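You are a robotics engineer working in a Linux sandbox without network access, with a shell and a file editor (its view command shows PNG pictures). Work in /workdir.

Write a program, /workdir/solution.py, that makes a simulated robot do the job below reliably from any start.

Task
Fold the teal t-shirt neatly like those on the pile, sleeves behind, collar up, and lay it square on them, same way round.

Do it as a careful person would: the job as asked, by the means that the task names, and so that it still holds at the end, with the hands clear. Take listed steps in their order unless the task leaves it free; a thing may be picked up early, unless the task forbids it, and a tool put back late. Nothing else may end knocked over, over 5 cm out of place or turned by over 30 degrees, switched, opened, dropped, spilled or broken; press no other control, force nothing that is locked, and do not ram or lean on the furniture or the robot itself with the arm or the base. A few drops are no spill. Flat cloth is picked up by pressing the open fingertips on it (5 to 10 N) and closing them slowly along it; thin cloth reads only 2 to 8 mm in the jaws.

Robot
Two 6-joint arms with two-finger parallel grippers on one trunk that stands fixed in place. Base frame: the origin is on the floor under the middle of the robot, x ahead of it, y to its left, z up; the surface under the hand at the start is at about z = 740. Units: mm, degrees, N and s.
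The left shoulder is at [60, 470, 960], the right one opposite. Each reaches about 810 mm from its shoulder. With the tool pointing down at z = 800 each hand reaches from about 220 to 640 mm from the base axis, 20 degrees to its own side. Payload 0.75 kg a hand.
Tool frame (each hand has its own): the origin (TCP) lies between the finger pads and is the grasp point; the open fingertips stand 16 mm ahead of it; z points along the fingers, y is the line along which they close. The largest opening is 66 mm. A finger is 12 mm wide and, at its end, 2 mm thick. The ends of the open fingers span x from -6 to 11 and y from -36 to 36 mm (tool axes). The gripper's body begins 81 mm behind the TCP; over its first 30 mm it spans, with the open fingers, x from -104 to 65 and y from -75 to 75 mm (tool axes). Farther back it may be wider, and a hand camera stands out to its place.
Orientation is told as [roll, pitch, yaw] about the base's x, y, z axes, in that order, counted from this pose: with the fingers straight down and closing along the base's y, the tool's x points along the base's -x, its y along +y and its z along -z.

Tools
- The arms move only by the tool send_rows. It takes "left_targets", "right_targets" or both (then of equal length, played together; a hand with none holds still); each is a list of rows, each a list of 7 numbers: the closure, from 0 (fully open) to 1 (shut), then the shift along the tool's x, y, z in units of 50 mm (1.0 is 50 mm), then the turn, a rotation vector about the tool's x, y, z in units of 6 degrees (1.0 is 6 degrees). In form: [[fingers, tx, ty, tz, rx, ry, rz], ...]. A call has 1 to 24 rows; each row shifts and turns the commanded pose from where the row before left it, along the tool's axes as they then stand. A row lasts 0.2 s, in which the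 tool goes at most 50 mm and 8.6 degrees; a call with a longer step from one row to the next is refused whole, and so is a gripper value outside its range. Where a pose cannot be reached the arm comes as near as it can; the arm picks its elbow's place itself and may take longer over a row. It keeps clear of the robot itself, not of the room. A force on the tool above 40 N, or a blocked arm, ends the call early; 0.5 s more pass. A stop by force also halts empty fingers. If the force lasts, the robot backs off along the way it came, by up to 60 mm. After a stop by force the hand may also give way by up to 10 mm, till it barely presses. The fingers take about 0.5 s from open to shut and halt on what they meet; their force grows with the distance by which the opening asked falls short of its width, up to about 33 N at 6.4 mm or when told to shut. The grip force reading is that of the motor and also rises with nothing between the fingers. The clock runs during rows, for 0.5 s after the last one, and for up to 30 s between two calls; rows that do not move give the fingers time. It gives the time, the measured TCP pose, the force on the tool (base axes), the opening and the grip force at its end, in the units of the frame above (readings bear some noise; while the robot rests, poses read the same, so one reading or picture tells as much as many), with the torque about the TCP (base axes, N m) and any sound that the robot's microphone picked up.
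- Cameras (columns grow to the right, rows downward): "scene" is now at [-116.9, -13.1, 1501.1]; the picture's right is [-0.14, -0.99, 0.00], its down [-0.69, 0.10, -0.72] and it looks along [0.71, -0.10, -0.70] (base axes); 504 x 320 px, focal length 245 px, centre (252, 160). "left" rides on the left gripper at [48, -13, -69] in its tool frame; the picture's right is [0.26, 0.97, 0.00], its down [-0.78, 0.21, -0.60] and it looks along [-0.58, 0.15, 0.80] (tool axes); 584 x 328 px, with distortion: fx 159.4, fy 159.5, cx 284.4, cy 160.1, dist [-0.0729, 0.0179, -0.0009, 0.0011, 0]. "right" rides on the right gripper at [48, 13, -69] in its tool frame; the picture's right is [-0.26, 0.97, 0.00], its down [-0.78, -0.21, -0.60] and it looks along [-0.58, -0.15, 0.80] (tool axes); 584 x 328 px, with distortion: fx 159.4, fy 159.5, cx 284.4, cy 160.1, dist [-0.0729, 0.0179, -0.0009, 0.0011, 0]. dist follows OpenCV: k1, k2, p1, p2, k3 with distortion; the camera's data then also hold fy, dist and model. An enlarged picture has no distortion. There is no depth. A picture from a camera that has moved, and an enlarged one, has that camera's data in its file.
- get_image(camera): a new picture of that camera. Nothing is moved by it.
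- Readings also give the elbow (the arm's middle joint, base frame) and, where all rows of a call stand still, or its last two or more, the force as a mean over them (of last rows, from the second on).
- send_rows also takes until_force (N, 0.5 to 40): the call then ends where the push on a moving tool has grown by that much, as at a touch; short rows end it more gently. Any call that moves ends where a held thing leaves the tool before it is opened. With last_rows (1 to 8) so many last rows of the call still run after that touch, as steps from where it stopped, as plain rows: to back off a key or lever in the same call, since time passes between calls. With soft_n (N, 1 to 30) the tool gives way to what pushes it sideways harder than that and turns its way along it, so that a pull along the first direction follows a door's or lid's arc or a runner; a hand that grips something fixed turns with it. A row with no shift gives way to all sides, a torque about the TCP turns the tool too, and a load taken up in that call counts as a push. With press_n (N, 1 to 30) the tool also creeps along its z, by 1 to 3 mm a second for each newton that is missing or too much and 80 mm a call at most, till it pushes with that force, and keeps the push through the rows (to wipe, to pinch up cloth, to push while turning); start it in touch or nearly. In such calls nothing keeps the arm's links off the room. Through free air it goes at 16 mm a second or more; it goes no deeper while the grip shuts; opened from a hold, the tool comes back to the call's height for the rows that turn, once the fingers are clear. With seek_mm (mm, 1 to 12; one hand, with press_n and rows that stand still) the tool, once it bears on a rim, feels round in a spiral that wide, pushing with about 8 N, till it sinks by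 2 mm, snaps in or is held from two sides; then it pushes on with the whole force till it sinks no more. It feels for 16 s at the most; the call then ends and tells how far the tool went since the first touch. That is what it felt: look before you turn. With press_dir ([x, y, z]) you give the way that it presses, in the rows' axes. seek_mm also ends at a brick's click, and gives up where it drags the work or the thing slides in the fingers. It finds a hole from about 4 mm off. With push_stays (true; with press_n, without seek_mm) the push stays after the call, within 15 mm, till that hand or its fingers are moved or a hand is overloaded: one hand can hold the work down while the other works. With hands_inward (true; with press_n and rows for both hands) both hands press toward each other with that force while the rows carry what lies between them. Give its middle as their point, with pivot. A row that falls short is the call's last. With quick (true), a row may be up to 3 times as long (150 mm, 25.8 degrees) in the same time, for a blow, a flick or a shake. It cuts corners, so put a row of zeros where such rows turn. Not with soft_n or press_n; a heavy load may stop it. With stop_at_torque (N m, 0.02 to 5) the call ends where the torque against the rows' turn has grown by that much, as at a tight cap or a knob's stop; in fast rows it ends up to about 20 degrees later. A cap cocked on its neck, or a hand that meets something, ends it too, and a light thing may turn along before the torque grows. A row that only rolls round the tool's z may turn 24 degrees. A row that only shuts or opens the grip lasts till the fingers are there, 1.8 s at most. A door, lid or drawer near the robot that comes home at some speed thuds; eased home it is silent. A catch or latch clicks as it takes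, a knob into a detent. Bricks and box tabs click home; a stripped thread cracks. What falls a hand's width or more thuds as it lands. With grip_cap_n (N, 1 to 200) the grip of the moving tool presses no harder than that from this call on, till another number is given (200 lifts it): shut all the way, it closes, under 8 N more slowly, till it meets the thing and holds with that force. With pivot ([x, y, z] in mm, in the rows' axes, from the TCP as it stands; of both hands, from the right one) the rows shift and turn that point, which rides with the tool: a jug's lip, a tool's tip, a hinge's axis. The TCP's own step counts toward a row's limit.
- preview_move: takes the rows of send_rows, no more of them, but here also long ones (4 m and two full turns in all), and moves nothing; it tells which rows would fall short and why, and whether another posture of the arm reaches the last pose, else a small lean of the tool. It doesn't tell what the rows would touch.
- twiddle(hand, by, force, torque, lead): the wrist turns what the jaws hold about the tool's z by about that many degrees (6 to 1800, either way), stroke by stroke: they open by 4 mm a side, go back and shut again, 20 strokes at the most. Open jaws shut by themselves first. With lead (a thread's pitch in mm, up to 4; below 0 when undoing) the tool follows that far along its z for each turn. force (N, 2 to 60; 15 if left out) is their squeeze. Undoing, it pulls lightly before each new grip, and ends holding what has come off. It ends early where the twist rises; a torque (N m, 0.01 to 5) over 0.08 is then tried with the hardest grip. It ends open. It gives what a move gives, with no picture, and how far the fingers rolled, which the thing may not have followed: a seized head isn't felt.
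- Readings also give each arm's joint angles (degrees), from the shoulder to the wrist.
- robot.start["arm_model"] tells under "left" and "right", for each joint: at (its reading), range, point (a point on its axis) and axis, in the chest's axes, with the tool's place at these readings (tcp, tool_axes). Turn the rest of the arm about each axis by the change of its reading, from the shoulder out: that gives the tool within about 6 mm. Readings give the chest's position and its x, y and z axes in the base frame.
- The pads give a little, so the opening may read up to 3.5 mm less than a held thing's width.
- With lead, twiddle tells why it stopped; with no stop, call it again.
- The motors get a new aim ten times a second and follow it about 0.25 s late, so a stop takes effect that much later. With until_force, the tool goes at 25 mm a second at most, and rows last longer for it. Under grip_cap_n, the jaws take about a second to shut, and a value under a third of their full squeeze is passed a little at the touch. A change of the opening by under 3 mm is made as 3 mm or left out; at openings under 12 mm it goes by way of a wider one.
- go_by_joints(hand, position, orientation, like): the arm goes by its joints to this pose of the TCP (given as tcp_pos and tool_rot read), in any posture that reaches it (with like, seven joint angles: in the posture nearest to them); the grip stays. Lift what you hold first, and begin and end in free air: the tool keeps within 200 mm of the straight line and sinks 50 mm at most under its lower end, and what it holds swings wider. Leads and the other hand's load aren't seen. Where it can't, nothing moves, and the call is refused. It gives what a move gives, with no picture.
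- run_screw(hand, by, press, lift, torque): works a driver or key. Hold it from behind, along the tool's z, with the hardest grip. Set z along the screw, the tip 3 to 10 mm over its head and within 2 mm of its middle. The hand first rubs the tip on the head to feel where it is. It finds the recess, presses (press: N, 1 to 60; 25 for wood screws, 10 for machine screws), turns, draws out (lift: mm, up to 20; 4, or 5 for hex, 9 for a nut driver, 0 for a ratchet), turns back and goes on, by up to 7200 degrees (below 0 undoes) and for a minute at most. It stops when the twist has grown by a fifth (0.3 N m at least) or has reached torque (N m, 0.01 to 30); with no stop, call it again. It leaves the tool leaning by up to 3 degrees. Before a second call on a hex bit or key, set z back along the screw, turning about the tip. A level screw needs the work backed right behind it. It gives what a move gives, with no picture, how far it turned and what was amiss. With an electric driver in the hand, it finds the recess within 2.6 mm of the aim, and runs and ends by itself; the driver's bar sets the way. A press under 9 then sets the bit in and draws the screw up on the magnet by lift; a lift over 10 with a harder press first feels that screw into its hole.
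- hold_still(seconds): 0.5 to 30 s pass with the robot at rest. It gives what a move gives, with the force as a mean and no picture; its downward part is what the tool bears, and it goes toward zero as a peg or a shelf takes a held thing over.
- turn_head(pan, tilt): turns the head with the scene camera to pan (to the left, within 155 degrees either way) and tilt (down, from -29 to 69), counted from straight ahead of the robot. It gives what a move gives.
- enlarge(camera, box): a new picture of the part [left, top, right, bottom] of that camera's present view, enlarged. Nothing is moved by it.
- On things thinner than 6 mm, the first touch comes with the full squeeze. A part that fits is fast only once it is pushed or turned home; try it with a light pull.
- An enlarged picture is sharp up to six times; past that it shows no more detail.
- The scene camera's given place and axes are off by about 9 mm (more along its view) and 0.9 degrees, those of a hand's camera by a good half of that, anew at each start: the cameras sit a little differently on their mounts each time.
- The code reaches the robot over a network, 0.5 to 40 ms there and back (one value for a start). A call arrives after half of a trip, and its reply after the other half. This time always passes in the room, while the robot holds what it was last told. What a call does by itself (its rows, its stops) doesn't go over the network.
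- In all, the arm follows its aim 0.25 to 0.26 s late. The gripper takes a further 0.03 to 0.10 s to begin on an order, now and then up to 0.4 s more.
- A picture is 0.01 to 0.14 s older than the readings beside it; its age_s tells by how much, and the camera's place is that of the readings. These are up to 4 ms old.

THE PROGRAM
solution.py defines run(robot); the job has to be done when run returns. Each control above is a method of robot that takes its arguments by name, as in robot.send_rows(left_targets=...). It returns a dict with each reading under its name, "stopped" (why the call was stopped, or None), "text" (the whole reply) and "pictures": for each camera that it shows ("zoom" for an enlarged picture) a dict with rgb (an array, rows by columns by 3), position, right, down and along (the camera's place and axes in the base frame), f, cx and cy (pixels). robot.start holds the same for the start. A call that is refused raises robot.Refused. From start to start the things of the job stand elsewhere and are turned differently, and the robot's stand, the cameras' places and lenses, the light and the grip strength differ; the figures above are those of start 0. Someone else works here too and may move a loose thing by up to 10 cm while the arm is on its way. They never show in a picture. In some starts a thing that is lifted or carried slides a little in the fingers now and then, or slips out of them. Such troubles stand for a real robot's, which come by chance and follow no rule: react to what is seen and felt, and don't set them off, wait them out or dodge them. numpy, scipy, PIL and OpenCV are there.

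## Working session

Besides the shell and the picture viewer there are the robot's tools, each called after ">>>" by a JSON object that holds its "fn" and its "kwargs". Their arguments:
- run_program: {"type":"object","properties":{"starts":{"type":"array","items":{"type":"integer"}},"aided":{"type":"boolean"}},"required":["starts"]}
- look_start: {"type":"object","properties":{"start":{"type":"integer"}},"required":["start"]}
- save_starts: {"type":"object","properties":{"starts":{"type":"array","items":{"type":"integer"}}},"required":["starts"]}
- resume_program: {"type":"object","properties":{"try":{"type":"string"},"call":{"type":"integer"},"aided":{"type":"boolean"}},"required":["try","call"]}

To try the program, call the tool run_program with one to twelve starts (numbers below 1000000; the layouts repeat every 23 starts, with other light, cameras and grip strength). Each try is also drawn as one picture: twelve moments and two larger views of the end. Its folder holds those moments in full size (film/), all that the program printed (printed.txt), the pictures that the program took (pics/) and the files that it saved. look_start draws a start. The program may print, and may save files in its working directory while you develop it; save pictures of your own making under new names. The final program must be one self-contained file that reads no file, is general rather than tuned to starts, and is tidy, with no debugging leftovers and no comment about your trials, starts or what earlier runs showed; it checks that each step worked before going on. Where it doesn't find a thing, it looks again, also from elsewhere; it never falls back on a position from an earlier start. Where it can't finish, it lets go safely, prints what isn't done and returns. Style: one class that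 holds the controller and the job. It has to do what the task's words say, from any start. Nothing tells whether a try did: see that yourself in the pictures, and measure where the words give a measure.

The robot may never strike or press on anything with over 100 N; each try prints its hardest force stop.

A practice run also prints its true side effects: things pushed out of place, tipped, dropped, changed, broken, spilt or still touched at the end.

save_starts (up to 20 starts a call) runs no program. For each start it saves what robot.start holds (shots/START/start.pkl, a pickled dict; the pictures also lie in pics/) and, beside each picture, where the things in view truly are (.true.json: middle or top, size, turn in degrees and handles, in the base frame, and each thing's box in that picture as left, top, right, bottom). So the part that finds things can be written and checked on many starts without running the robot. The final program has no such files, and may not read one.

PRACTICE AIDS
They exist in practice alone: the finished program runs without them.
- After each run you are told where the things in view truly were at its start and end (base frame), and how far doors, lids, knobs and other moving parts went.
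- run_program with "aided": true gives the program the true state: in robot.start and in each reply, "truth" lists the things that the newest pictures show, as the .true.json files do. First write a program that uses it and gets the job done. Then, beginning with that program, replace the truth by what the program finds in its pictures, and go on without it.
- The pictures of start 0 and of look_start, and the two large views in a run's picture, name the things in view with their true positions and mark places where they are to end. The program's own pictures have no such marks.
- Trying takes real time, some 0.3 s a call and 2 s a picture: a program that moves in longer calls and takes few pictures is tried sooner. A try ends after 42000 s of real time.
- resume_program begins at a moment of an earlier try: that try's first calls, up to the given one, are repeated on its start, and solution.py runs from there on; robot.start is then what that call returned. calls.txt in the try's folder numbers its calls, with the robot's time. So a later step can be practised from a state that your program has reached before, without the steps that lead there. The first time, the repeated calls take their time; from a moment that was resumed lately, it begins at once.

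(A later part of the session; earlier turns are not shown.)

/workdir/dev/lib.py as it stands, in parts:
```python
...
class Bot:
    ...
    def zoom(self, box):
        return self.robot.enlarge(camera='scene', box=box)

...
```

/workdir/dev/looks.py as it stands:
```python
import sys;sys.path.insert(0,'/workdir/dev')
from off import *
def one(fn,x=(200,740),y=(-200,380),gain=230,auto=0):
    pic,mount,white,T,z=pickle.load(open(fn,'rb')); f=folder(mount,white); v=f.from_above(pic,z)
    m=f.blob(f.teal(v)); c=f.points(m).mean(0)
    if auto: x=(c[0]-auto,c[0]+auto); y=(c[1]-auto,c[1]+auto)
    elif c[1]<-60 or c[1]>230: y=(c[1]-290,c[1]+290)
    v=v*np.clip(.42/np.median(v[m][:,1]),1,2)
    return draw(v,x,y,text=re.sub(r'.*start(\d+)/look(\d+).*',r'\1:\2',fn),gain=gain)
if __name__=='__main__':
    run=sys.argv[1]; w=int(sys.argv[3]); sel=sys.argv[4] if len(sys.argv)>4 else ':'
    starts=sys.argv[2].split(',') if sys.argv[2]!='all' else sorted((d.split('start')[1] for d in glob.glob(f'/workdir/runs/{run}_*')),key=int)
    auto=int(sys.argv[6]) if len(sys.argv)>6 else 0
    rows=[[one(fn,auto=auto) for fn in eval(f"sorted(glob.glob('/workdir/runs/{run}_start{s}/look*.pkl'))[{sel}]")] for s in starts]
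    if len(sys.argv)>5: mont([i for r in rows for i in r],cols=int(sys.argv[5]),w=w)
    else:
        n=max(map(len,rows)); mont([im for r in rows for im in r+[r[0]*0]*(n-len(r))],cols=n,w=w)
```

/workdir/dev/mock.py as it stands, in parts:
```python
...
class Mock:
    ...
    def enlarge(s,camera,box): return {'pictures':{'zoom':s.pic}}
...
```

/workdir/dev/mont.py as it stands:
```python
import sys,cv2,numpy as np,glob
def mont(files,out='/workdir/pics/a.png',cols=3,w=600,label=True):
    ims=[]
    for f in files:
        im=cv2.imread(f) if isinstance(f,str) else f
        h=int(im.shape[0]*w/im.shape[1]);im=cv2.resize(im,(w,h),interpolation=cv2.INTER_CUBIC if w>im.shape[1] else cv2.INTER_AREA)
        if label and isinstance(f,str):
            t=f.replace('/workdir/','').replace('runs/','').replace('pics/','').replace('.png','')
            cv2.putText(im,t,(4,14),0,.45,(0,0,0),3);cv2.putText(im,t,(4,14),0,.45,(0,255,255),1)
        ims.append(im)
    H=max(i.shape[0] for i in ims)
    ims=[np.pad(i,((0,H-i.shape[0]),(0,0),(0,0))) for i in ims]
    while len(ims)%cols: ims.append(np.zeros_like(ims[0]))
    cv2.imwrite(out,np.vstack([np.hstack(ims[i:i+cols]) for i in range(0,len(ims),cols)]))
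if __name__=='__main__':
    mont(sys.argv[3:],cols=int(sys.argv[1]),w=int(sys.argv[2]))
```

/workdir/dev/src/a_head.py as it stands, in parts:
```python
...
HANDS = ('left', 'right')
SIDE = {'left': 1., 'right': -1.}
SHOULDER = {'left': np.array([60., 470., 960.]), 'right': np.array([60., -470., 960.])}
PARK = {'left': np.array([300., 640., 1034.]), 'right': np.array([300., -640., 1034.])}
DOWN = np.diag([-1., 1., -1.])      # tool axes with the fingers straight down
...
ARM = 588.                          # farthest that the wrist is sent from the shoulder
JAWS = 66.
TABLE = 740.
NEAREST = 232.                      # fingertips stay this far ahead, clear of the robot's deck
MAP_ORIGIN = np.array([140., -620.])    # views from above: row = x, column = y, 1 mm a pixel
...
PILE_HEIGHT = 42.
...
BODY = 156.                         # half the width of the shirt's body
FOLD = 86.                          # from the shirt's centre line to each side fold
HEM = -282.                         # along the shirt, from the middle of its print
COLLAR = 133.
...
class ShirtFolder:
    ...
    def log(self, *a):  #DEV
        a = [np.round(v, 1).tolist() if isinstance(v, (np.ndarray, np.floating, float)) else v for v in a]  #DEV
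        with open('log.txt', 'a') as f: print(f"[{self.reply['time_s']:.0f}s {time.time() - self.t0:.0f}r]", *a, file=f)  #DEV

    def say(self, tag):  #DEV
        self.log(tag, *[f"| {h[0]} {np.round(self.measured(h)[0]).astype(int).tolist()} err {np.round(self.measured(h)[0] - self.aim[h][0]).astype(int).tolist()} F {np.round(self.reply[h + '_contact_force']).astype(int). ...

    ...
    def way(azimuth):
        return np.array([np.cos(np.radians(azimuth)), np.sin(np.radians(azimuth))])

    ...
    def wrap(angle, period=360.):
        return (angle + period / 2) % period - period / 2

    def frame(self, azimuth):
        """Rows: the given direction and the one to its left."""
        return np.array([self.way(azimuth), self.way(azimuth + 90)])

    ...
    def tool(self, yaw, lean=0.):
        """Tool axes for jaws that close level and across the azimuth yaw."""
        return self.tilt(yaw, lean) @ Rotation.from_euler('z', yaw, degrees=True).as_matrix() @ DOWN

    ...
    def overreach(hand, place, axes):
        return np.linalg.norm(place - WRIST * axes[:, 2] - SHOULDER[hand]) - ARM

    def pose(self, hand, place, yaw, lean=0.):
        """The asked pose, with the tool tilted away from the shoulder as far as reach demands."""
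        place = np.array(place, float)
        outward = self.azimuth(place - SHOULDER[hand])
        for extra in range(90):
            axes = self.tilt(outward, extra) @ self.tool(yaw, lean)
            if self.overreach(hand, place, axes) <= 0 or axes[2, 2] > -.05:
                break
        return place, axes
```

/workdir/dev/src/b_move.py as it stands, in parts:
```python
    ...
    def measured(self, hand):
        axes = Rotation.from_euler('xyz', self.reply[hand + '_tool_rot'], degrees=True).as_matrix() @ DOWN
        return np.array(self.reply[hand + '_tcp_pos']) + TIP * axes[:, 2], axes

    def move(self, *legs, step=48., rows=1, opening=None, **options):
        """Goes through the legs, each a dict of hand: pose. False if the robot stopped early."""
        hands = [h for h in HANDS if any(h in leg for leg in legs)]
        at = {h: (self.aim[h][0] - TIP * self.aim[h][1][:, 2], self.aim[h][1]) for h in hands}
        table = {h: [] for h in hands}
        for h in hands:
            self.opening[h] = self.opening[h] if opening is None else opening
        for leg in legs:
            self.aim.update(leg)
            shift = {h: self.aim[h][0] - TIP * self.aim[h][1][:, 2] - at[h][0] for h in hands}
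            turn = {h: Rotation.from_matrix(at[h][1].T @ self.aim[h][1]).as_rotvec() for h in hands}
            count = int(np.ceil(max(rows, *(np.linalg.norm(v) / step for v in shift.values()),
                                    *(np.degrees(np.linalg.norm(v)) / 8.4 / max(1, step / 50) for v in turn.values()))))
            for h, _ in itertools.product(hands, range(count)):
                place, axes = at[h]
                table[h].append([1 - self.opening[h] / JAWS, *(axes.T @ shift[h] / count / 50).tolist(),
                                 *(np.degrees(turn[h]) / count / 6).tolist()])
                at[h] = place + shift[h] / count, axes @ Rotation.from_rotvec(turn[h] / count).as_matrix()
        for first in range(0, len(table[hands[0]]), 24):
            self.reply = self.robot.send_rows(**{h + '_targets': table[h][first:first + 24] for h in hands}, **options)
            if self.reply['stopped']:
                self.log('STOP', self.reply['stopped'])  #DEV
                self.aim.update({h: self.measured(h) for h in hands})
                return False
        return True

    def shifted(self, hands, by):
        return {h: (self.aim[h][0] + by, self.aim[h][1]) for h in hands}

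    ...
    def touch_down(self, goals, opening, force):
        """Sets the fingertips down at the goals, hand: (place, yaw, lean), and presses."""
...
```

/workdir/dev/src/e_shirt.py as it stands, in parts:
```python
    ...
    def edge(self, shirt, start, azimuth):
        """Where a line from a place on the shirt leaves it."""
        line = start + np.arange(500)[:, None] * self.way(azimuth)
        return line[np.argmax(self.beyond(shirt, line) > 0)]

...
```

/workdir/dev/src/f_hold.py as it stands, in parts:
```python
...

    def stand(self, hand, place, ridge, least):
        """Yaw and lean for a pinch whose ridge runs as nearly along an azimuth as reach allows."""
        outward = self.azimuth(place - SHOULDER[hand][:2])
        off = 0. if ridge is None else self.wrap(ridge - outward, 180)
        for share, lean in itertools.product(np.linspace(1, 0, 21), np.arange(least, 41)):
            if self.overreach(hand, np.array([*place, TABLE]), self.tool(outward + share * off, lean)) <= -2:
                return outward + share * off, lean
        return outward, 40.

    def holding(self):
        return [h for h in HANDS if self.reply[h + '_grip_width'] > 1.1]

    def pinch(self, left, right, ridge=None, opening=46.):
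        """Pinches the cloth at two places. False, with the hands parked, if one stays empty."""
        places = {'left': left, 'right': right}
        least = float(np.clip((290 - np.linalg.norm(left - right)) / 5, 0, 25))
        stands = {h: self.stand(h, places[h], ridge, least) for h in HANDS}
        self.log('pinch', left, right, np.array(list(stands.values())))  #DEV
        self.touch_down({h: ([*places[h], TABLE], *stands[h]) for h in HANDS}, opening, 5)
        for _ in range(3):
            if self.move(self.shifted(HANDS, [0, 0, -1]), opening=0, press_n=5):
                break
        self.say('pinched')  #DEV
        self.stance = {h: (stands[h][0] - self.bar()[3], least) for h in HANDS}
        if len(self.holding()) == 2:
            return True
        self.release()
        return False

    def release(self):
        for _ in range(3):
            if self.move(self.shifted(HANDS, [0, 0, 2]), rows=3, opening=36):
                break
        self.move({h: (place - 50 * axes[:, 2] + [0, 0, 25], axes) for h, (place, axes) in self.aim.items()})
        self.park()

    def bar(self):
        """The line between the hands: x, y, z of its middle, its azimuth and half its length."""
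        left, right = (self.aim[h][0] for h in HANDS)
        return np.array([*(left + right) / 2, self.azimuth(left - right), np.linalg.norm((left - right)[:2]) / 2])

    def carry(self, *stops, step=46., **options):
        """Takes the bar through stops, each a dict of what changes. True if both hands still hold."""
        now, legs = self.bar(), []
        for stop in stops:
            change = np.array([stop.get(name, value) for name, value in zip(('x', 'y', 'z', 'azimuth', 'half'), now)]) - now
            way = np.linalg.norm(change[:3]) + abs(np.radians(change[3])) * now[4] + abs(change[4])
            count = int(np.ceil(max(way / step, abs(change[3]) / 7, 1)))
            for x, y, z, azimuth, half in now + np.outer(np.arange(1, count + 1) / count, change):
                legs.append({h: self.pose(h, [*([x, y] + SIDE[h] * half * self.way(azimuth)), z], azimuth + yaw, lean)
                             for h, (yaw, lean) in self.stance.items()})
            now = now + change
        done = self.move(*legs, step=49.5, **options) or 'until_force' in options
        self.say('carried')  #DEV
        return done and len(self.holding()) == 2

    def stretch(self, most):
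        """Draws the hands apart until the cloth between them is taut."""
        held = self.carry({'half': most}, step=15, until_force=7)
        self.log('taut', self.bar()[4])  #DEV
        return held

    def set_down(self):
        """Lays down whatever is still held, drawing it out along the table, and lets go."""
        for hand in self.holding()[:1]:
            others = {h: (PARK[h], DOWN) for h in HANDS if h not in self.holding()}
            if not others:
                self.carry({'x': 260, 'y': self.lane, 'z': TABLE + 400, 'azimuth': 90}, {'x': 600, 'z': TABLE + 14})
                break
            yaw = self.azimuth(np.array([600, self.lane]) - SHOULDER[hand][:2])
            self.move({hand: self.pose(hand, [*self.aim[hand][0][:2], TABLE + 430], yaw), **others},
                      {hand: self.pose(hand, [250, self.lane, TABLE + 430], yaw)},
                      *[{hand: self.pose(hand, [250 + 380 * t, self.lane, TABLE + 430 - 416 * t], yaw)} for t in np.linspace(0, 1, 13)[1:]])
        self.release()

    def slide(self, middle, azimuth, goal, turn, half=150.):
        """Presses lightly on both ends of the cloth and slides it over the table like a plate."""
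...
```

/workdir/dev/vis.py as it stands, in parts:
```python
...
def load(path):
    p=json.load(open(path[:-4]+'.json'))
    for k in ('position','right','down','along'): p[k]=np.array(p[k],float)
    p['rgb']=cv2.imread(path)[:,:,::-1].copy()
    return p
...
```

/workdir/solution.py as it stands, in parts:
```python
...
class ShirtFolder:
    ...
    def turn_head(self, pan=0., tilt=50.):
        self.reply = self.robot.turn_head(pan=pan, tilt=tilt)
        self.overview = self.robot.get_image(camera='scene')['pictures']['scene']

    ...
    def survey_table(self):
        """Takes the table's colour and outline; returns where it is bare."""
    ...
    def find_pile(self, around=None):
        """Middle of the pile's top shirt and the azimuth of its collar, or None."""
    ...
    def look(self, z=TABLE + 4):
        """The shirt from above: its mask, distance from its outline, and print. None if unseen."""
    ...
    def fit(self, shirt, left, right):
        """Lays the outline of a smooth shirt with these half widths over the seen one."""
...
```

```bash
cd /workdir; python3 dev/looks.py 019 19 480 2: 3 240; grep -v -E "near|pressed|mount|table" runs/019_start19/log.txt | tail -34 | cut -c1-260
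```

```text
[58s 739r] pinched | l [356, 365, 743] err [0, -1, 3] F [-1, -1, 11] w 3.7 g 25 | r [346, 98, 750] err [2, 2, 4] F [2, 4, 8] w 2.2 g 24
[61s 799r] carried | l [380, 236, 1176] err [0, -1, -4] F [-2, 2, -3] w 3.7 g 23 | r [383, -36, 1157] err [3, 6, -23] F [-1, 0, -3] w 2.2 g 24
[63s 818r] STOP stopped in row 2 (left hand): the force on the tool changed by as much as was asked; the commanded pose now lies on the row's line, as far along as the tool got
[63s 818r] carried | l [380, 239, 1172] err [0, 0, 0] F [-3, 2, -5] w 3.7 g 24 | r [380, -45, 1163] err [0, 0, 0] F [-2, -2, -3] w 2.2 g 24
[63s 818r] taut 142.0
[70s 914r] carried | l [280, 231, 759] err [8, -5, 5] F [0, 0, 0] w 3.7 g 24 | r [276, -37, 754] err [4, 5, 0] F [0, 1, 0] w 2.2 g 24
[77s 929r] look 4 area 128788 print 4356 {'centre': [474.0, 112.0, 746.0], 'top_z': 783.0, 'own_corners': [[260.0, 232.0, 742.0], [266.0, -51.0, 748.0], [581.0, -53.0, 741.0], [520.0, 299.0, 741.0]], 'lies_open': 0.85, 'neck': [660.0, 135.0, 742.0]}
[77s 929r] fit 156.0 156.0 [538.8, 105.9, 0.6] cost 481.6 hem [2, 2, 1, 1, -1, -1, -2, -2, 8] top [-8, -7, -1, -7, -2, 13, 11, 14, 15] left [14, 6, 3, 2, 4, 2, -8] right [6, 4, 4, 3, 3, 4, 5]
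[77s 929r] pinch [644.7, 31.8] [277.6, 20.4] [[-36.9, 40.0], [0.6, 0.0]]
[85s 966r] pinched | l [646, 33, 746] err [-2, 5, 2] F [2, 0, 4] w 3.0 g 24 | r [278, 20, 742] err [0, -4, 2] F [-2, -2, 7] w 3.3 g 21
[90s 1022r] carried | l [334, 331, 1102] err [4, 1, 2] F [2, -2, 1] w 2.6 g 24 | r [328, -45, 1090] err [-2, 1, -10] F [-2, -2, -2] w 3.3 g 21
[91s 1039r] STOP stopped in row 2 (right hand): the force on the tool changed by as much as was asked; the commanded pose now lies on the row's line, as far along as the tool got
[91s 1039r] carried | l [329, 345, 1103] err [0, 0, 0] F [-1, -1, -1] w 2.6 g 24 | r [327, -59, 1088] err [0, 0, 0] F [-1, -2, -3] w 3.3 g 22
[91s 1039r] taut 201.9
[95s 1072r] carried | l [543, 341, 756] err [-3, -1, 2] F [-4, 0, 1] w 2.6 g 24 | r [543, -48, 763] err [-1, 8, 9] F [1, 2, 1] w 3.3 g 21
[103s 1098r] look 5 area 108470 print 6391 {'centre': [442.0, 168.0, 746.0], 'top_z': 768.0, 'own_corners': [[353.0, -64.0, 742.0], [522.0, -51.0, 741.0], [433.0, 273.0, 741.0], [232.0, 260.0, 753.0]], 'lies_open': 0.72, 'neck': [469.0, 363.0, 742.0]}
[103s 1098r] fit 156.0 90.0 [468.8, 231.5, 93.8] cost 504.0 hem [-6, -9, -7, -5, -4, -4, -5, -3, 4] top [4, -3, -6, -9, -11, -3, -5, -7, -8] left [13, 7, 5, 4, 0, -2, -6] right [2, 9, 10, 6, 1, -3, -12]
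[103s 1098r] pinch [383.9, 333.1] [394.7, -41.0] [[-86.2, 0.0], [93.8, 0.0]]
[110s 1138r] pinched | l [385, 334, 743] err [0, 3, 3] F [-2, 1, 10] w 4.1 g 19 | r [396, -41, 743] err [0, -3, 3] F [-2, -2, 9] w 5.9 g 9
[113s 1170r] carried | l [386, 340, 749] err [-3, 3, -5] F [3, -1, -1] w 4.1 g 18 | r [402, -48, 747] err [0, -5, -7] F [4, 4, 2] w 4.8 g 24
[120s 1201r] look 6 area 75902 print 5493 {'centre': [463.0, 167.0, 748.0], 'top_z': 769.0, 'own_corners': [[391.0, -64.0, 742.0], [520.0, -50.0, 741.0], [432.0, 267.0, 741.0], [478.0, 272.0, 745.0]], 'lies_open': 0.53, 'neck': [454.0, 362.0, 742.0]}
[120s 1201r] fit 90.0 90.0 [462.7, 229.4, 90.6] cost 361.0 hem [4, -2, -3, -3, -4, -5, -7, -10, -7] top [-3, 4, -11, -11, -10, -6, -5, -4, -7] left [-4, -2, 0, -2, 1, -1, -3] right [-9, -3, 3, 3, 1, -2, -4]
[130s 1265r] slid | l [591, 119, 747] err [1, 9, 4] F [2, 0, 3] w 45.9 g 0 | r [294, 102, 745] err [4, -8, 4] F [0, -3, 4] w 45.9 g 0
[138s 1282r] pile [459.2, -212.2] 19.1 [220.9, 176.8] None None
[138s 1282r] push [485.1, -286.8] [480.2, -272.6] 109.1 109.1
[145s 1288r] pushed | l [300, 639, 1031] err [0, -1, -3] F [0, 0, 2] w 45.9 g 0 | r [477, -286, 743] err [-5, -8, -7] F [4, 1, -1] w 65.9 g 0
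[152s 1294r] pile [452.5, -188.9] 22.2 [220.1, 177.2] None None
[152s 1295r] look 9 area 75442 print 5128 {'centre': [458.0, 110.0, 748.0], 'top_z': 770.0, 'own_corners': [[224.0, 144.0, 743.0], [249.0, 26.0, 741.0], [555.0, 151.0, 741.0], [558.0, 103.0, 744.0]], 'lies_open': 0.53, 'neck': [650.0, 133.0, 742.0]}
[152s 1295r] fit 90.0 90.0 [516.2, 115.5, 7.4] cost 262.0 hem [3, 1, -4, -6, -7, -8, -8, -2, -3] top [2, 5, -4, -5, -4, -3, -5, -6, -4] left [-8, -4, -4, -3, 0, 2, 4] right [-6, -3, -3, 0, 1, -4, -1]
[152s 1295r] pinch [420.2, 179.8] [439.4, 31.0] [[-82.6, 25.0], [97.4, 25.0]]
[161s 1343r] pinched | l [420, 178, 745] err [-2, 1, 3] F [0, 0, 6] w 5.2 g 15 | r [439, 33, 740] err [-2, -3, 3] F [-1, 0, 8] w 4.1 g 24
[165s 1384r] carried | l [541, -68, 1017] err [0, 8, -13] F [-3, 4, -1] w 5.2 g 15 | r [594, -210, 1017] err [-1, -2, -13] F [-4, -1, -2] w 4.1 g 24
[168s 1425r] carried | l [336, -149, 793] err [1, 11, -7] F [-2, 6, 1] w 5.2 g 16 | r [385, -294, 796] err [-4, -2, -4] F [2, 1, 0] w 4.1 g 24
[176s 1468r] look 10 area 47947 print 4002 {'centre': [442.0, -187.0, 794.0], 'top_z': 821.0, 'own_corners': [[489.0, -88.0, 787.0], [537.0, -275.0, 784.0], [521.0, -202.0, 784.0], [491.0, -173.0, 788.0]], 'lies_open': 0.34, 'neck': [549.0, -115.0, 783.0]}
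```

View /workdir/pics/a.png

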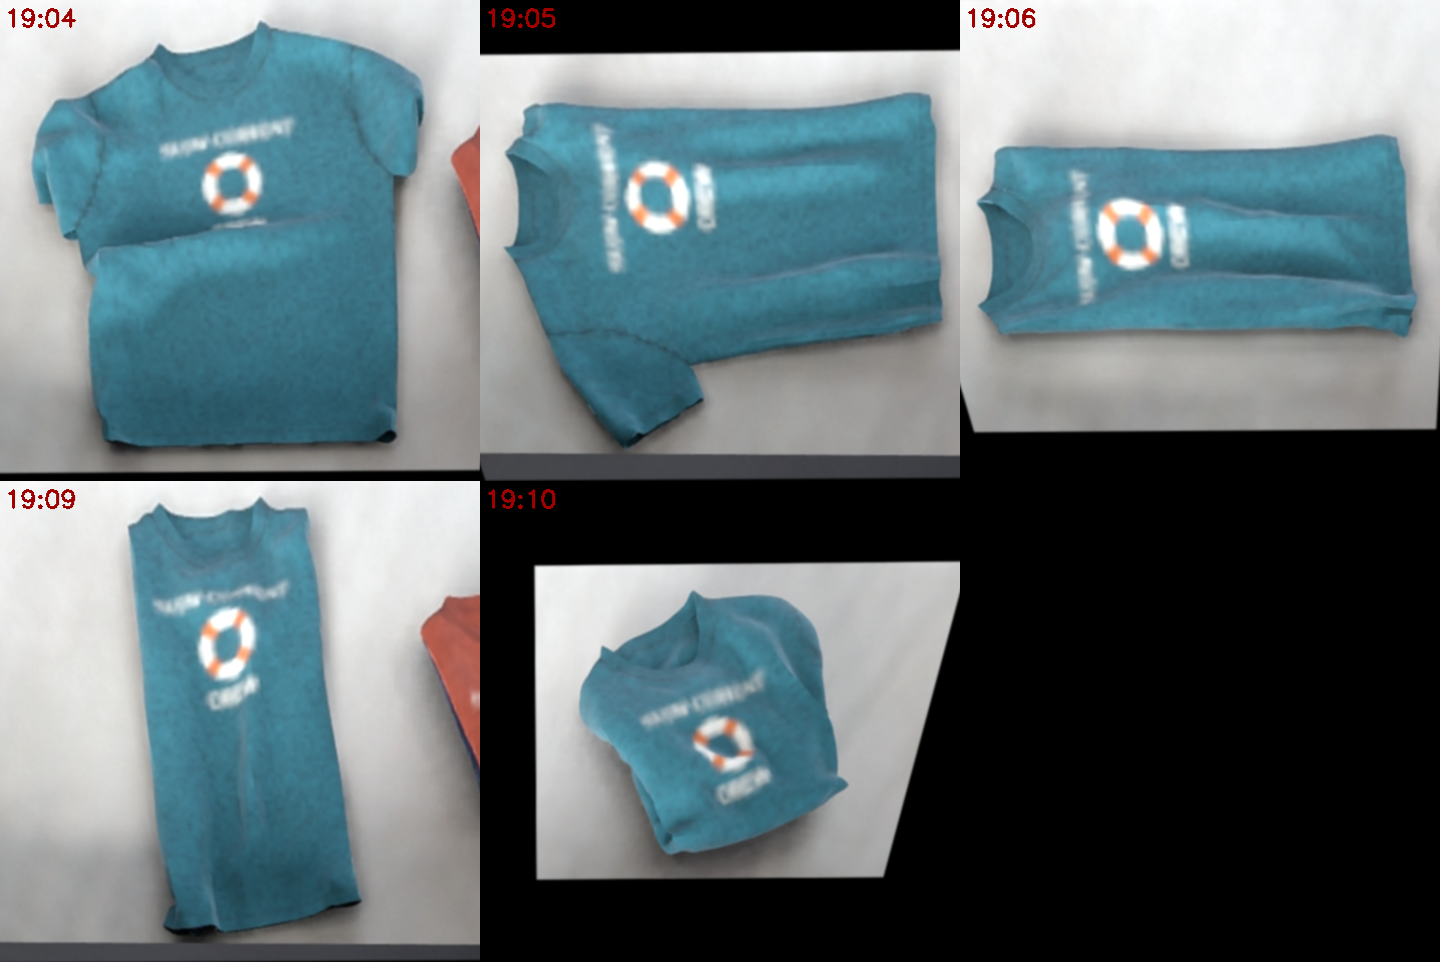

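View /workdir/runs/019_start19/film.png

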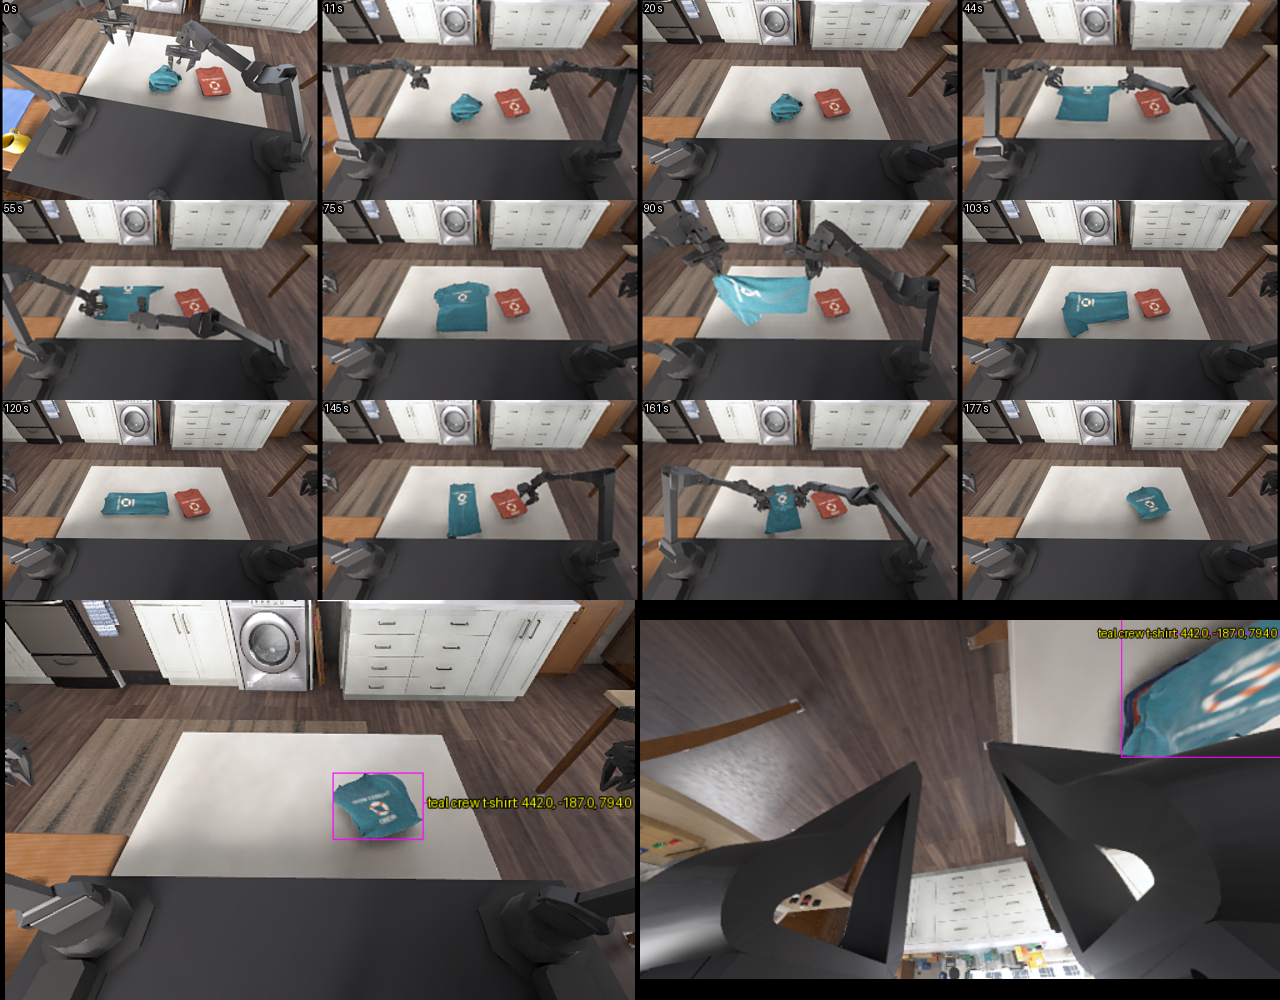

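```bash
cd /workdir; for r in 014 015 016 017; do ls runs/${r}_start0/pics/*zoom.png; done | tr '\n' ' '; python3 dev/mont.py 3 560 $(for r in 015 016 017; do ls runs/${r}_start0/pics/*zoom.png; done | tail -9)
```

```text
runs/014_start0/pics/068_zoom.png runs/014_start0/pics/081_zoom.png runs/015_start0/pics/068_zoom.png runs/015_start0/pics/085_zoom.png runs/015_start0/pics/089_zoom.png runs/015_start0/pics/098_zoom.png runs/016_start0/pics/068_zoom.png runs/016_start0/pics/083_zoom.png runs/016_start0/pics/088_zoom.png runs/016_start0/pics/093_zoom.png runs/016_start0/pics/097_zoom.png runs/016_start0/pics/106_zoom.png runs/017_start0/pics/068_zoom.png runs/017_start0/pics/102_zoom.png runs/017_start0/pics/113_zoom.png 
```

View /workdir/pics/a.png

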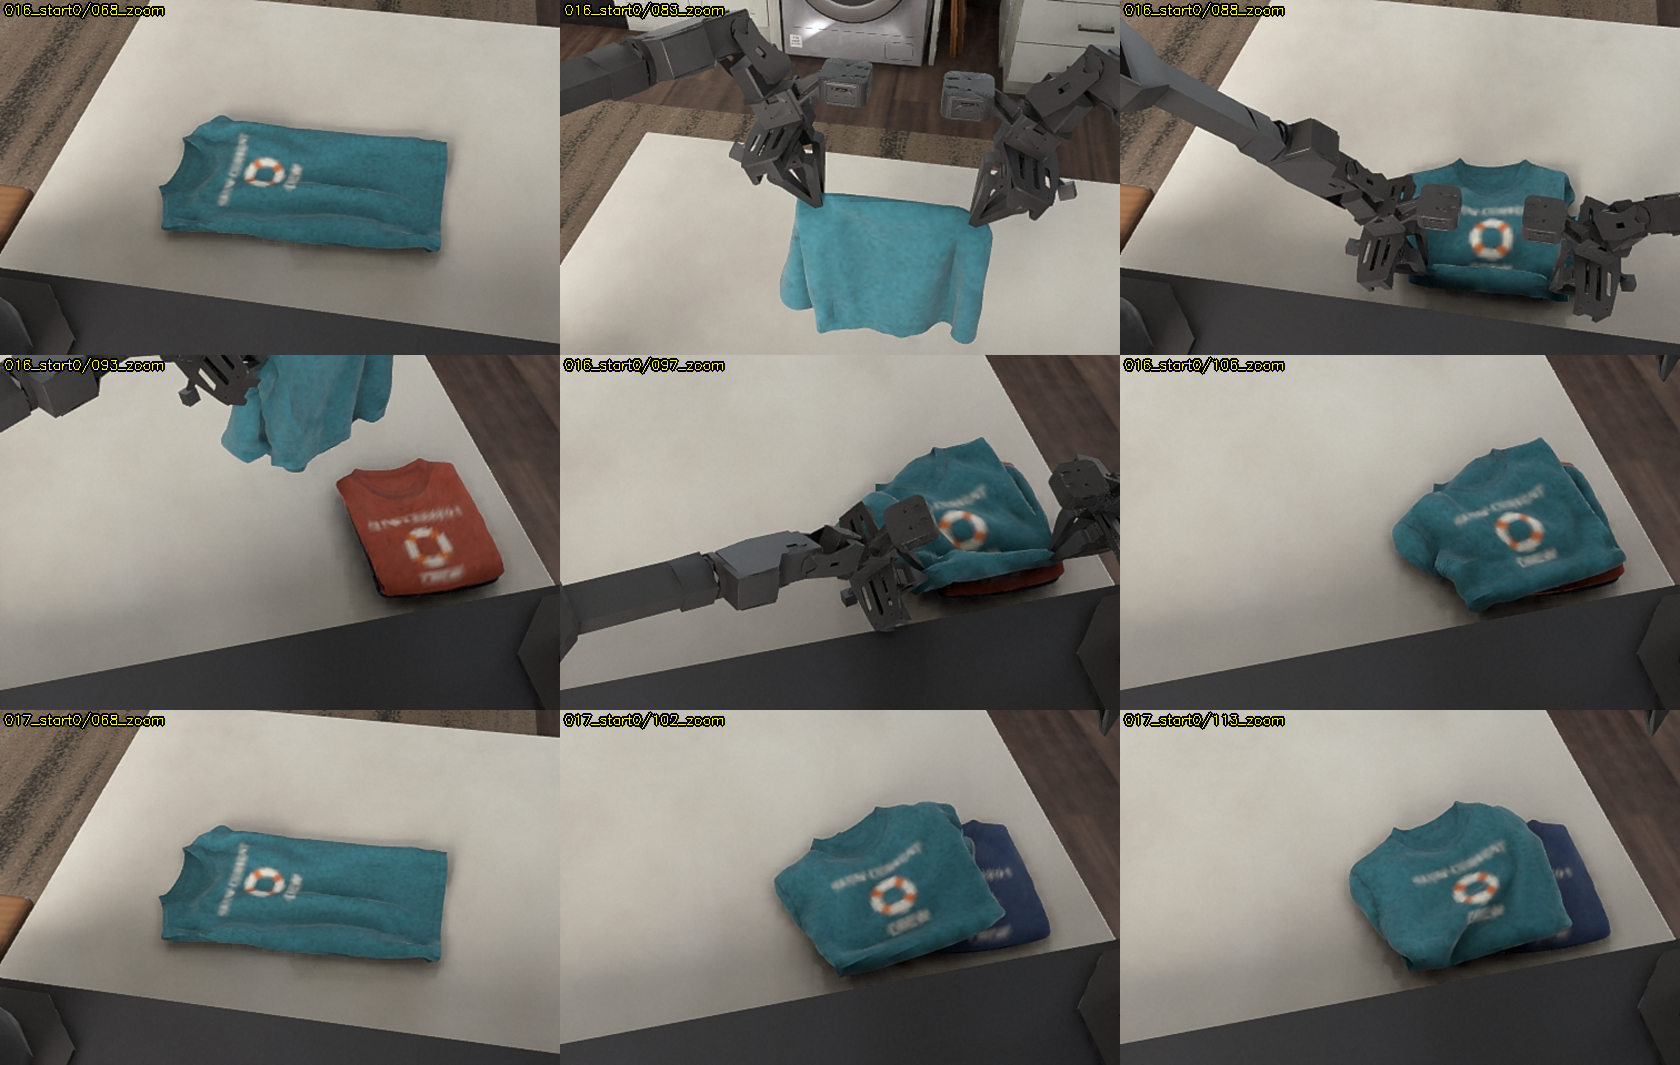

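```bash
cd /workdir; python3 - <<'E'
p='dev/src/b_move.py'; s=open(p).read()
s=s.replace("""            if self.reply['stopped']:
                self.log('STOP', self.reply['stopped'])  #DEV
                self.aim.update({h: self.measured(h) for h in hands})
                return False
""","""            if self.reply['stopped'] or 'out of reach' in self.reply['text']:
                self.log('STOP', (self.reply['stopped'] or '')[:110], [l[:150] for l in self.reply['text'].split('\\n') if 'out of reach' in l])  #DEV
                self.aim.update({h: self.measured(h) for h in hands})
                return False
""")
open(p,'w').write(s)
p='dev/src/a_head.py'; s=open(p).read()
s=s.replace("JAWS = 66.\n","JAWS = 66.\nGRIPPER = np.array(list(itertools.product((-104., 65.), (-75., 75.), (-97., -130.))))    # its body, from the fingertips\n")
open(p,'w').write(s)
p='dev/src/f_hold.py'; s=open(p).read()
a=s.index("    def stand"); b=s.index("    def holding")
s=s[:a]+'''    def stand(self, hand, place, ridge, least):
        """Yaw and lean for a pinch whose ridge runs as nearly along an azimuth as reach allows."""
        outward = self.azimuth(place - SHOULDER[hand][:2])
        off = 0. if ridge is None else self.wrap(ridge - outward, 180)
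        for share, lean in itertools.product(np.linspace(1, 0, 16), np.arange(least, 43, 2)):
            if self.overreach(hand, np.array([*place, TABLE]), self.tool(outward + share * off, lean)) <= -2:
                return outward + share * off, lean
        return None

    def stands(self, places, ridge):
        """Yaw and lean of each hand such that they clear each other, and the lean this takes."""
        for least in range(0, 40, 3):
            stands = {h: self.stand(h, place, ridge, least) for h, place in places.items()}
            if None in stands.values():
                break
            if len(places) == 1:
                return stands, least
            apart = np.append(places['left'] - places['right'], 0)
            taken = sum((GRIPPER @ self.tool(*stands[h]).T @ apart * -SIDE[h]).max() for h in HANDS)
            if apart @ apart - taken > 14 * np.linalg.norm(apart):
                return stands, least
        return None, 0

'''+s[b:]
a=s.index("    def pinch"); b=s.index("    def release")
s=s[:a]+'''    def pinch(self, places, ridge=None, opening=46.):
        """Pinches the cloth at places, hand: (x, y). False, with the hands parked, if that fails."""
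        stands, least = self.stands(places, ridge)
        self.log('pinch', *places.values(), stands and np.array(list(stands.values())))  #DEV
        if stands is None:
            return False
        self.touch_down({h: ([*places[h], TABLE], *stands[h]) for h in places}, opening, 5)
        for _ in range(3):
            if self.move(self.shifted(places, [0, 0, -1]), opening=0, press_n=5):
                break
        self.say('pinched')  #DEV
        self.stance = {h: (stands[h][0] - self.bar()[3], least) for h in places}
        if len(self.holding()) == len(places):
            return True
        self.release()
        return False

'''+s[b:]
s=s.replace("return [h for h in HANDS if self.reply[h + '_grip_width'] > 1.1]","return [h for h in HANDS if self.opening[h] == 0 and self.reply[h + '_grip_width'] > 1.1]")
a=s.index("    def stretch"); b=s.index("    def set_down")
s=s[:a]+'''    def stretch(self, most):
        """Draws the hands apart until the cloth between them is taut."""
        for attempt in range(5):
            before, azimuth = dict(self.aim), self.bar()[3]
            self.carry({'half': most}, step=15, until_force=7)
            outward = np.append(self.way(azimuth), 0)
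            gains = [(self.aim[h][0] - before[h][0]) @ outward for h in HANDS]
            self.aim = {h: (before[h][0] + gain * outward, self.aim[h][1]) for h, gain in zip(HANDS, gains)}
            self.log('taut', self.bar()[4])  #DEV
            if len(self.holding()) < 2 or self.bar()[4] > most - 5 or attempt and gains[0] - gains[1] < 12:
                break
        return len(self.holding()) == 2

'''+s[b:]
s=s.replace("done = self.move(*legs, step=49.5, **options) or 'until_force' in options","done = self.move(*legs, step=49.5, **options)")
open(p,'w').write(s)
E
cat > dev/x.sh <<'E'
# usage: x.sh RUNDIR  (experiment body in dev/src/t_x.py)
cd /workdir; python3 - "$1" <<'P'
import pickle,glob,sys
pic,mount,white,T,z=pickle.load(open(sorted(glob.glob(f'runs/{sys.argv[1]}/look*.pkl'))[0],'rb'))
src=''.join(open(f).read() for f in sorted(glob.glob('dev/src/[a-r]_*.py')))
src+=f'''
    def resume(self):
        self.aim = {{h: (PARK[h], DOWN) for h in HANDS}}; self.turn_head(); self.survey_table(); self.mount = np.array({mount.tolist()})

    def snap(self, box=(150, 40, 354, 220)):
        self.robot.enlarge(camera='scene', box=list(box))
'''+open('dev/src/t_x.py').read()
open('solution.py','w').write(src); compile(src,'s','exec')
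P
E
cat > dev/src/t_x.py <<'E'

    def run(self):
        self.resume(); pile = self.find_pile()
        shirt = self.look(TABLE + 8); fit = self.fit(shirt, 90, 90)
        self.slide(fit.origin - 60 * self.way(fit.azimuth), fit.azimuth, np.array([425., 120.]), -22 - fit.azimuth, 130)
        shirt = self.look(TABLE + 8); fit = self.fit(shirt, 90, 90)
        ahead, left = self.frame(fit.azimuth)
        places = {h: fit.origin + (COLLAR - 40) * ahead + SIDE[h] * 66 * left for h in HANDS}
        if not self.pinch(places, fit.azimuth + 90, 46): return
        middle, azimuth = pile
        over = lambda s, h: dict(zip('xy', middle + s * self.way(azimuth)), z=TABLE + PILE_HEIGHT + h, azimuth=azimuth + 90)
        self.carry({'x': 480, 'y': 90, 'z': TABLE + 200}, {'x': 430, 'z': TABLE + 450, 'azimuth': 90}); self.snap()
        self.carry(over(70, 410)); self.snap((190, 20, 394, 220))
        self.carry(over(70, 380), over(-120, 195), step=30); self.snap((190, 60, 394, 220))
        self.carry(*[over(-110 + 180 * np.sin(t), 15 + 180 * np.cos(t)) for t in np.radians([20, 45, 70, 88])], step=30); self.snap((220, 80, 380, 200))
        self.release(); self.look(TABLE + PILE_HEIGHT + 15)
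E
sh dev/x.sh 019_start19; grep -n -E "go_by|enlarge" runs/019_start19/calls.txt | sed -n 28,44p | tr '\n' ';'
```

```text
95:95 150.9 s go_by_joints;98:98 152.1 s enlarge;100:100 152.5 s enlarge;110:110 175.7 s go_by_joints;111:111 176.5 s go_by_joints;113:113 176.5 s enlarge;
```

>>> {"fn": "resume_program", "kwargs": {"try": "runs/019_start19", "call": 95, "aided": true}}

```text
start 19: the program ran to its end; ended at 202 s after 36 calls; force stops 0; side effects: none; picture: runs/021_start19/film.png
truly, at the start (base frame, mm): teal crew t-shirt middle [427.0, 85.0, 768.0], its own corners (two of the hem, then the upper outer ends) [[362.0, 82.0, 742.0], [417.0, 8.0, 742.0], [454.0, -8.0, 741.0], [359.0, 149.0, 741.0]], the middle of its top edge [528.0, 97.0, 742.0], 20% lying open; folded red crew t-shirt middle [470.0, -212.0, 771.0], turned -72.0 degrees; folded blue crew t-shirt middle [483.0, -212.0, 750.0], turned -75.0 degrees
truly, at the end (base frame, mm): teal crew t-shirt middle [441.0, -189.0, 791.0], its own corners (two of the hem, then the upper outer ends) [[454.0, -97.0, 753.0], [524.0, -269.0, 759.0], [464.0, -229.0, 797.0], [380.0, -96.0, 741.0]], the middle of its top edge [530.0, -172.0, 783.0], 31% lying open
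```

```bash
cd /workdir; d=$(ls -d runs/* | tail -1); grep -v -E "near|pressed|fit" $d/log.txt | cut -c1-280; python3 dev/mont.py 3 560 $(ls $d/pics/*zoom.png | tail -6)
```

```text
[152s 1r] table 222.0 893.0 -515.0 592.0 [199.0, 194.0, 194.0]
[153s 3r] pile [452.6, -189.1] 22.4 [220.3, 176.9] None None
[153s 4r] look 2 area 75447 print 5044 {'centre': [458.0, 110.0, 748.0], 'top_z': 770.0, 'own_corners': [[224.0, 144.0, 743.0], [249.0, 26.0, 741.0], [555.0, 151.0, 741.0], [558.0, 103.0, 744.0]], 'lies_open': 0.53, 'neck': [650.0, 133.0, 742.0]}
[162s 47r] slid | l [553, 86, 746] err [8, 15, 3] F [4, 0, 7] w 45.5 g 0 | r [307, 160, 749] err [2, -9, 6] F [1, 2, 4] w 45.9 g 0
[169s 62r] look 3 area 70707 print 4236 {'centre': [429.0, 115.0, 748.0], 'top_z': 771.0, 'own_corners': [[224.0, 199.0, 743.0], [212.0, 121.0, 741.0], [533.0, 119.0, 742.0], [511.0, 72.0, 744.0]], 'lies_open': 0.49, 'neck': [608.0, 57.0, 742.0]}
[169s 62r] pinch [595.2, 134.9] [560.0, 7.7] [[-95.7, 40.0], [74.6, 38.0]]
[176s 98r] pinched | l [597, 132, 746] err [-3, -1, 3] F [-2, 1, 10] w 4.1 g 9 | r [563, 10, 742] err [-1, -4, 3] F [0, -1, 7] w 5.5 g 16
[180s 136r] carried | l [433, 152, 1175] err [3, 0, -15] F [3, -2, 1] w 3.3 g 8 | r [435, 29, 1162] err [5, 1, -28] F [0, -1, -1] w 5.2 g 16
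[182s 160r] carried | l [495, -105, 1174] err [1, 0, -18] F [-3, 4, -1] w 3.3 g 8 | r [545, -218, 1177] err [4, 2, -15] F [5, 2, 4] w 5.2 g 14
[186s 186r] carried | l [317, -175, 966] err [-1, 3, -11] F [-1, 3, 1] w 3.3 g 8 | r [366, -297, 973] err [1, -4, -4] F [3, 2, 1] w 4.8 g 15
[188s 222r] carried | l [485, -104, 793] err [-9, 1, -11] F [-4, 5, 2] w 3.3 g 8 | r [533, -223, 798] err [-8, -4, -5] F [-4, 0, 1] w 4.8 g 15
[202s 328r] look 4 area 45176 print 3125 {'centre': [441.0, -189.0, 791.0], 'top_z': 830.0, 'own_corners': [[454.0, -97.0, 753.0], [524.0, -269.0, 759.0], [464.0, -229.0, 797.0], [380.0, -96.0, 741.0]], 'lies_open': 0.31, 'neck': [530.0, -172.0, 783.0]}
```

View /workdir/pics/a.png

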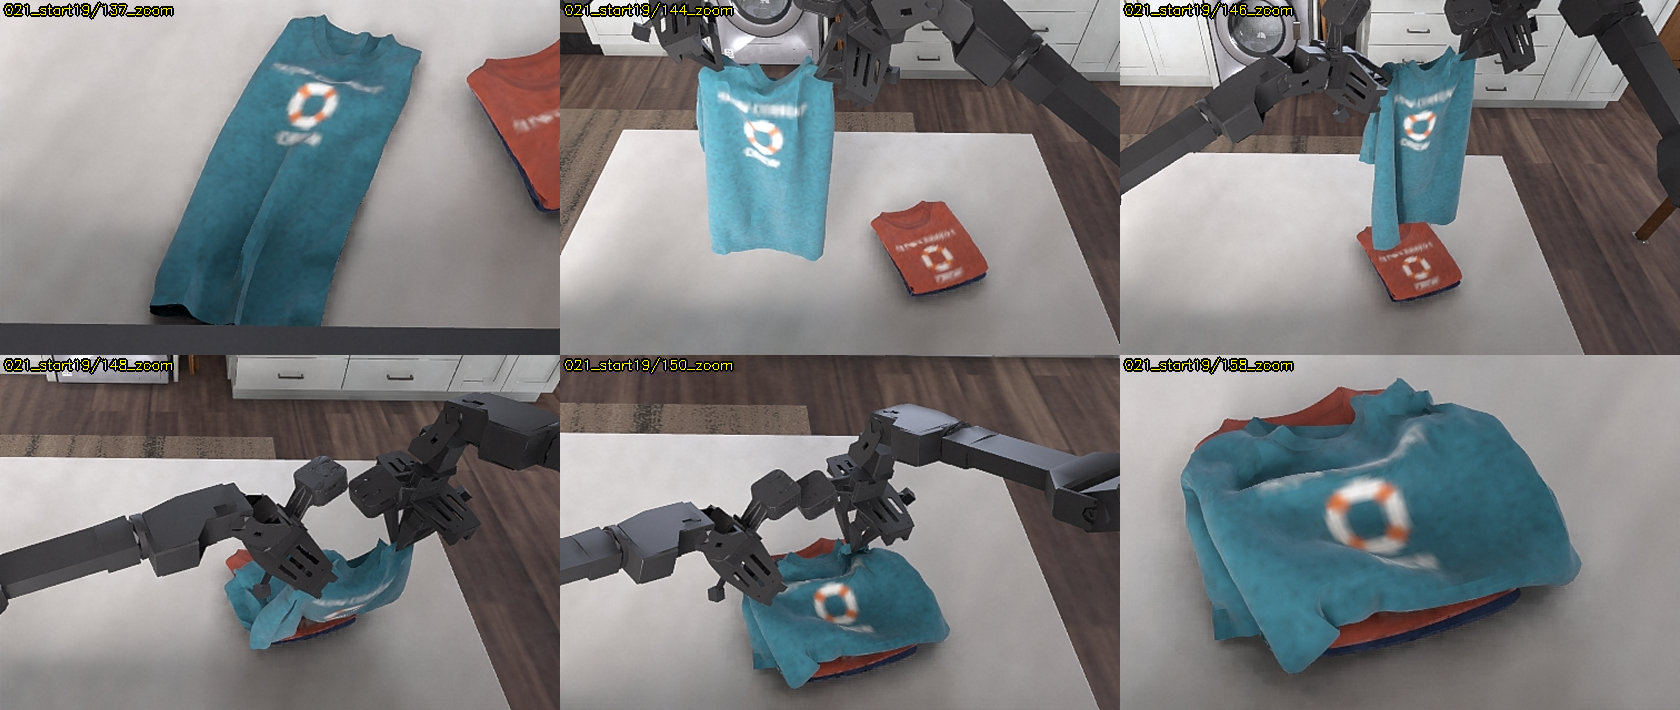

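```bash
cd /workdir; python3 - <<'E'
p='dev/src/f_hold.py'; s=open(p).read()
a=s.index("            if len(places) == 1:"); b=s.index("        return None, 0")
s=s[:a]+'''            if len(places) == 1 or self.gap({h: (np.append(places[h], TABLE), self.tool(*stands[h])) for h in HANDS}) > 14:
                return stands, least
'''+s[b:]
open(p,'w').write(s)
p='dev/src/a_head.py'; s=open(p).read()
s=s.replace("    def pose(self","""    def gap(self, poses):
        \"\"\"The room between the two grippers' bodies.\"\"\"
        left, right = (place + GRIPPER @ axes.T for place, axes in (poses[h] for h in HANDS))
        ways = self.way(np.arange(0, 360, 5))
        return ((left[:, :2] @ ways).min(0) - (right[:, :2] @ ways).max(0)).max()

    def pose(self""")
open(p,'w').write(s)
E
cat > dev/src/t_x.py <<'E'

    def run(self):
        self.resume(); self.lane = 70
        shirt = self.look(); flat = self.fit(shirt, BODY, BODY)
        ahead, left = self.frame(flat.azimuth)
        crease = flat.origin + (HEM + 205) * ahead
        places = {h: self.edge(shirt, crease - 25 * ahead, flat.azimuth + 90 * SIDE[h]) + 25 * ahead - SIDE[h] * 18 * left for h in HANDS}
        if not self.pinch(places, flat.azimuth + 90): return
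        self.carry({'z': TABLE + 120}, {'x': 430, 'y': 50, 'z': TABLE + 270, 'azimuth': 70}); self.stretch(170); self.snap()
        self.carry({'x': 410, 'y': -30, 'azimuth': 0, 'z': TABLE + 235, 'half': self.bar()[4] - 3}, {'y': -50, 'z': TABLE + 205}, {'y': 150, 'z': TABLE + 40}, {'y': 190, 'z': TABLE + 14})
        self.release(); shirt = self.look(TABLE + 6)
        o = shirt.printed.mean(0); az = -90.
        line = o + np.array([FOLD, 0])
        places = {'right': self.edge(shirt, line, az) + [0, 24], 'left': self.edge(shirt, line, az + 180) - [0, 20]}
        if not self.pinch(places, 90): return
        self.carry({'x': 440, 'z': TABLE + 150}, {'x': 420, 'y': 60, 'z': TABLE + 330, 'half': self.bar()[4] + 4}); self.snap()
        over = lambda w, h: {'x': 400 + w, 'z': TABLE + h}
        self.carry(over(25, 285), over(-35, 221), over(-108, 160), step=25); self.snap()
        self.carry(over(-55, 130), over(25, 50), over(72, 16), step=25); self.snap()
        self.release(); self.look(TABLE + 14)
E
sh dev/x.sh 019_start1; cat > dev/show.sh <<'E'
cd /workdir; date; d=$(ls -d runs/* | tail -1); grep -v -E "near|pressed|fit|table" $d/log.txt | cut -c1-${2:-250}; python3 dev/mont.py 3 540 $(ls $d/pics/*zoom.png | tail -$1)
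E
sed -n 48,52p runs/019_start1/calls.txt
```

```text
48 75.0 s go_by_joints
49 75.8 s go_by_joints
50 75.8 s get_image
51 75.9 s enlarge
52 80.2 s send_rows
```

>>> {"fn": "resume_program", "kwargs": {"try": "runs/019_start1", "call": 49, "aided": true}}

```text
start 1: the program ran to its end; ended at 130 s after 38 calls; force stops 0; side effects: none; picture: runs/022_start1/film.png
truly, at the start (base frame, mm): teal crew t-shirt middle [426.0, 18.0, 768.0], its own corners (two of the hem, then the upper outer ends) [[361.0, 27.0, 742.0], [400.0, -55.0, 742.0], [434.0, -78.0, 741.0], [371.0, 94.0, 741.0]], the middle of its top edge [527.0, 10.0, 742.0], 20% lying open; folded red crew t-shirt middle [323.0, -269.0, 771.0], turned -105.0 degrees; folded blue crew t-shirt middle [330.0, -280.0, 750.0], turned -108.0 degrees
truly, at the end (base frame, mm): teal crew t-shirt middle [430.0, 65.0, 756.0], its own corners (two of the hem, then the upper outer ends) [[413.0, -9.0, 750.0], [436.0, 14.0, 742.0], [420.0, 50.0, 744.0], [432.0, 59.0, 756.0]], the middle of its top edge [397.0, -41.0, 742.0], 27% lying open
```

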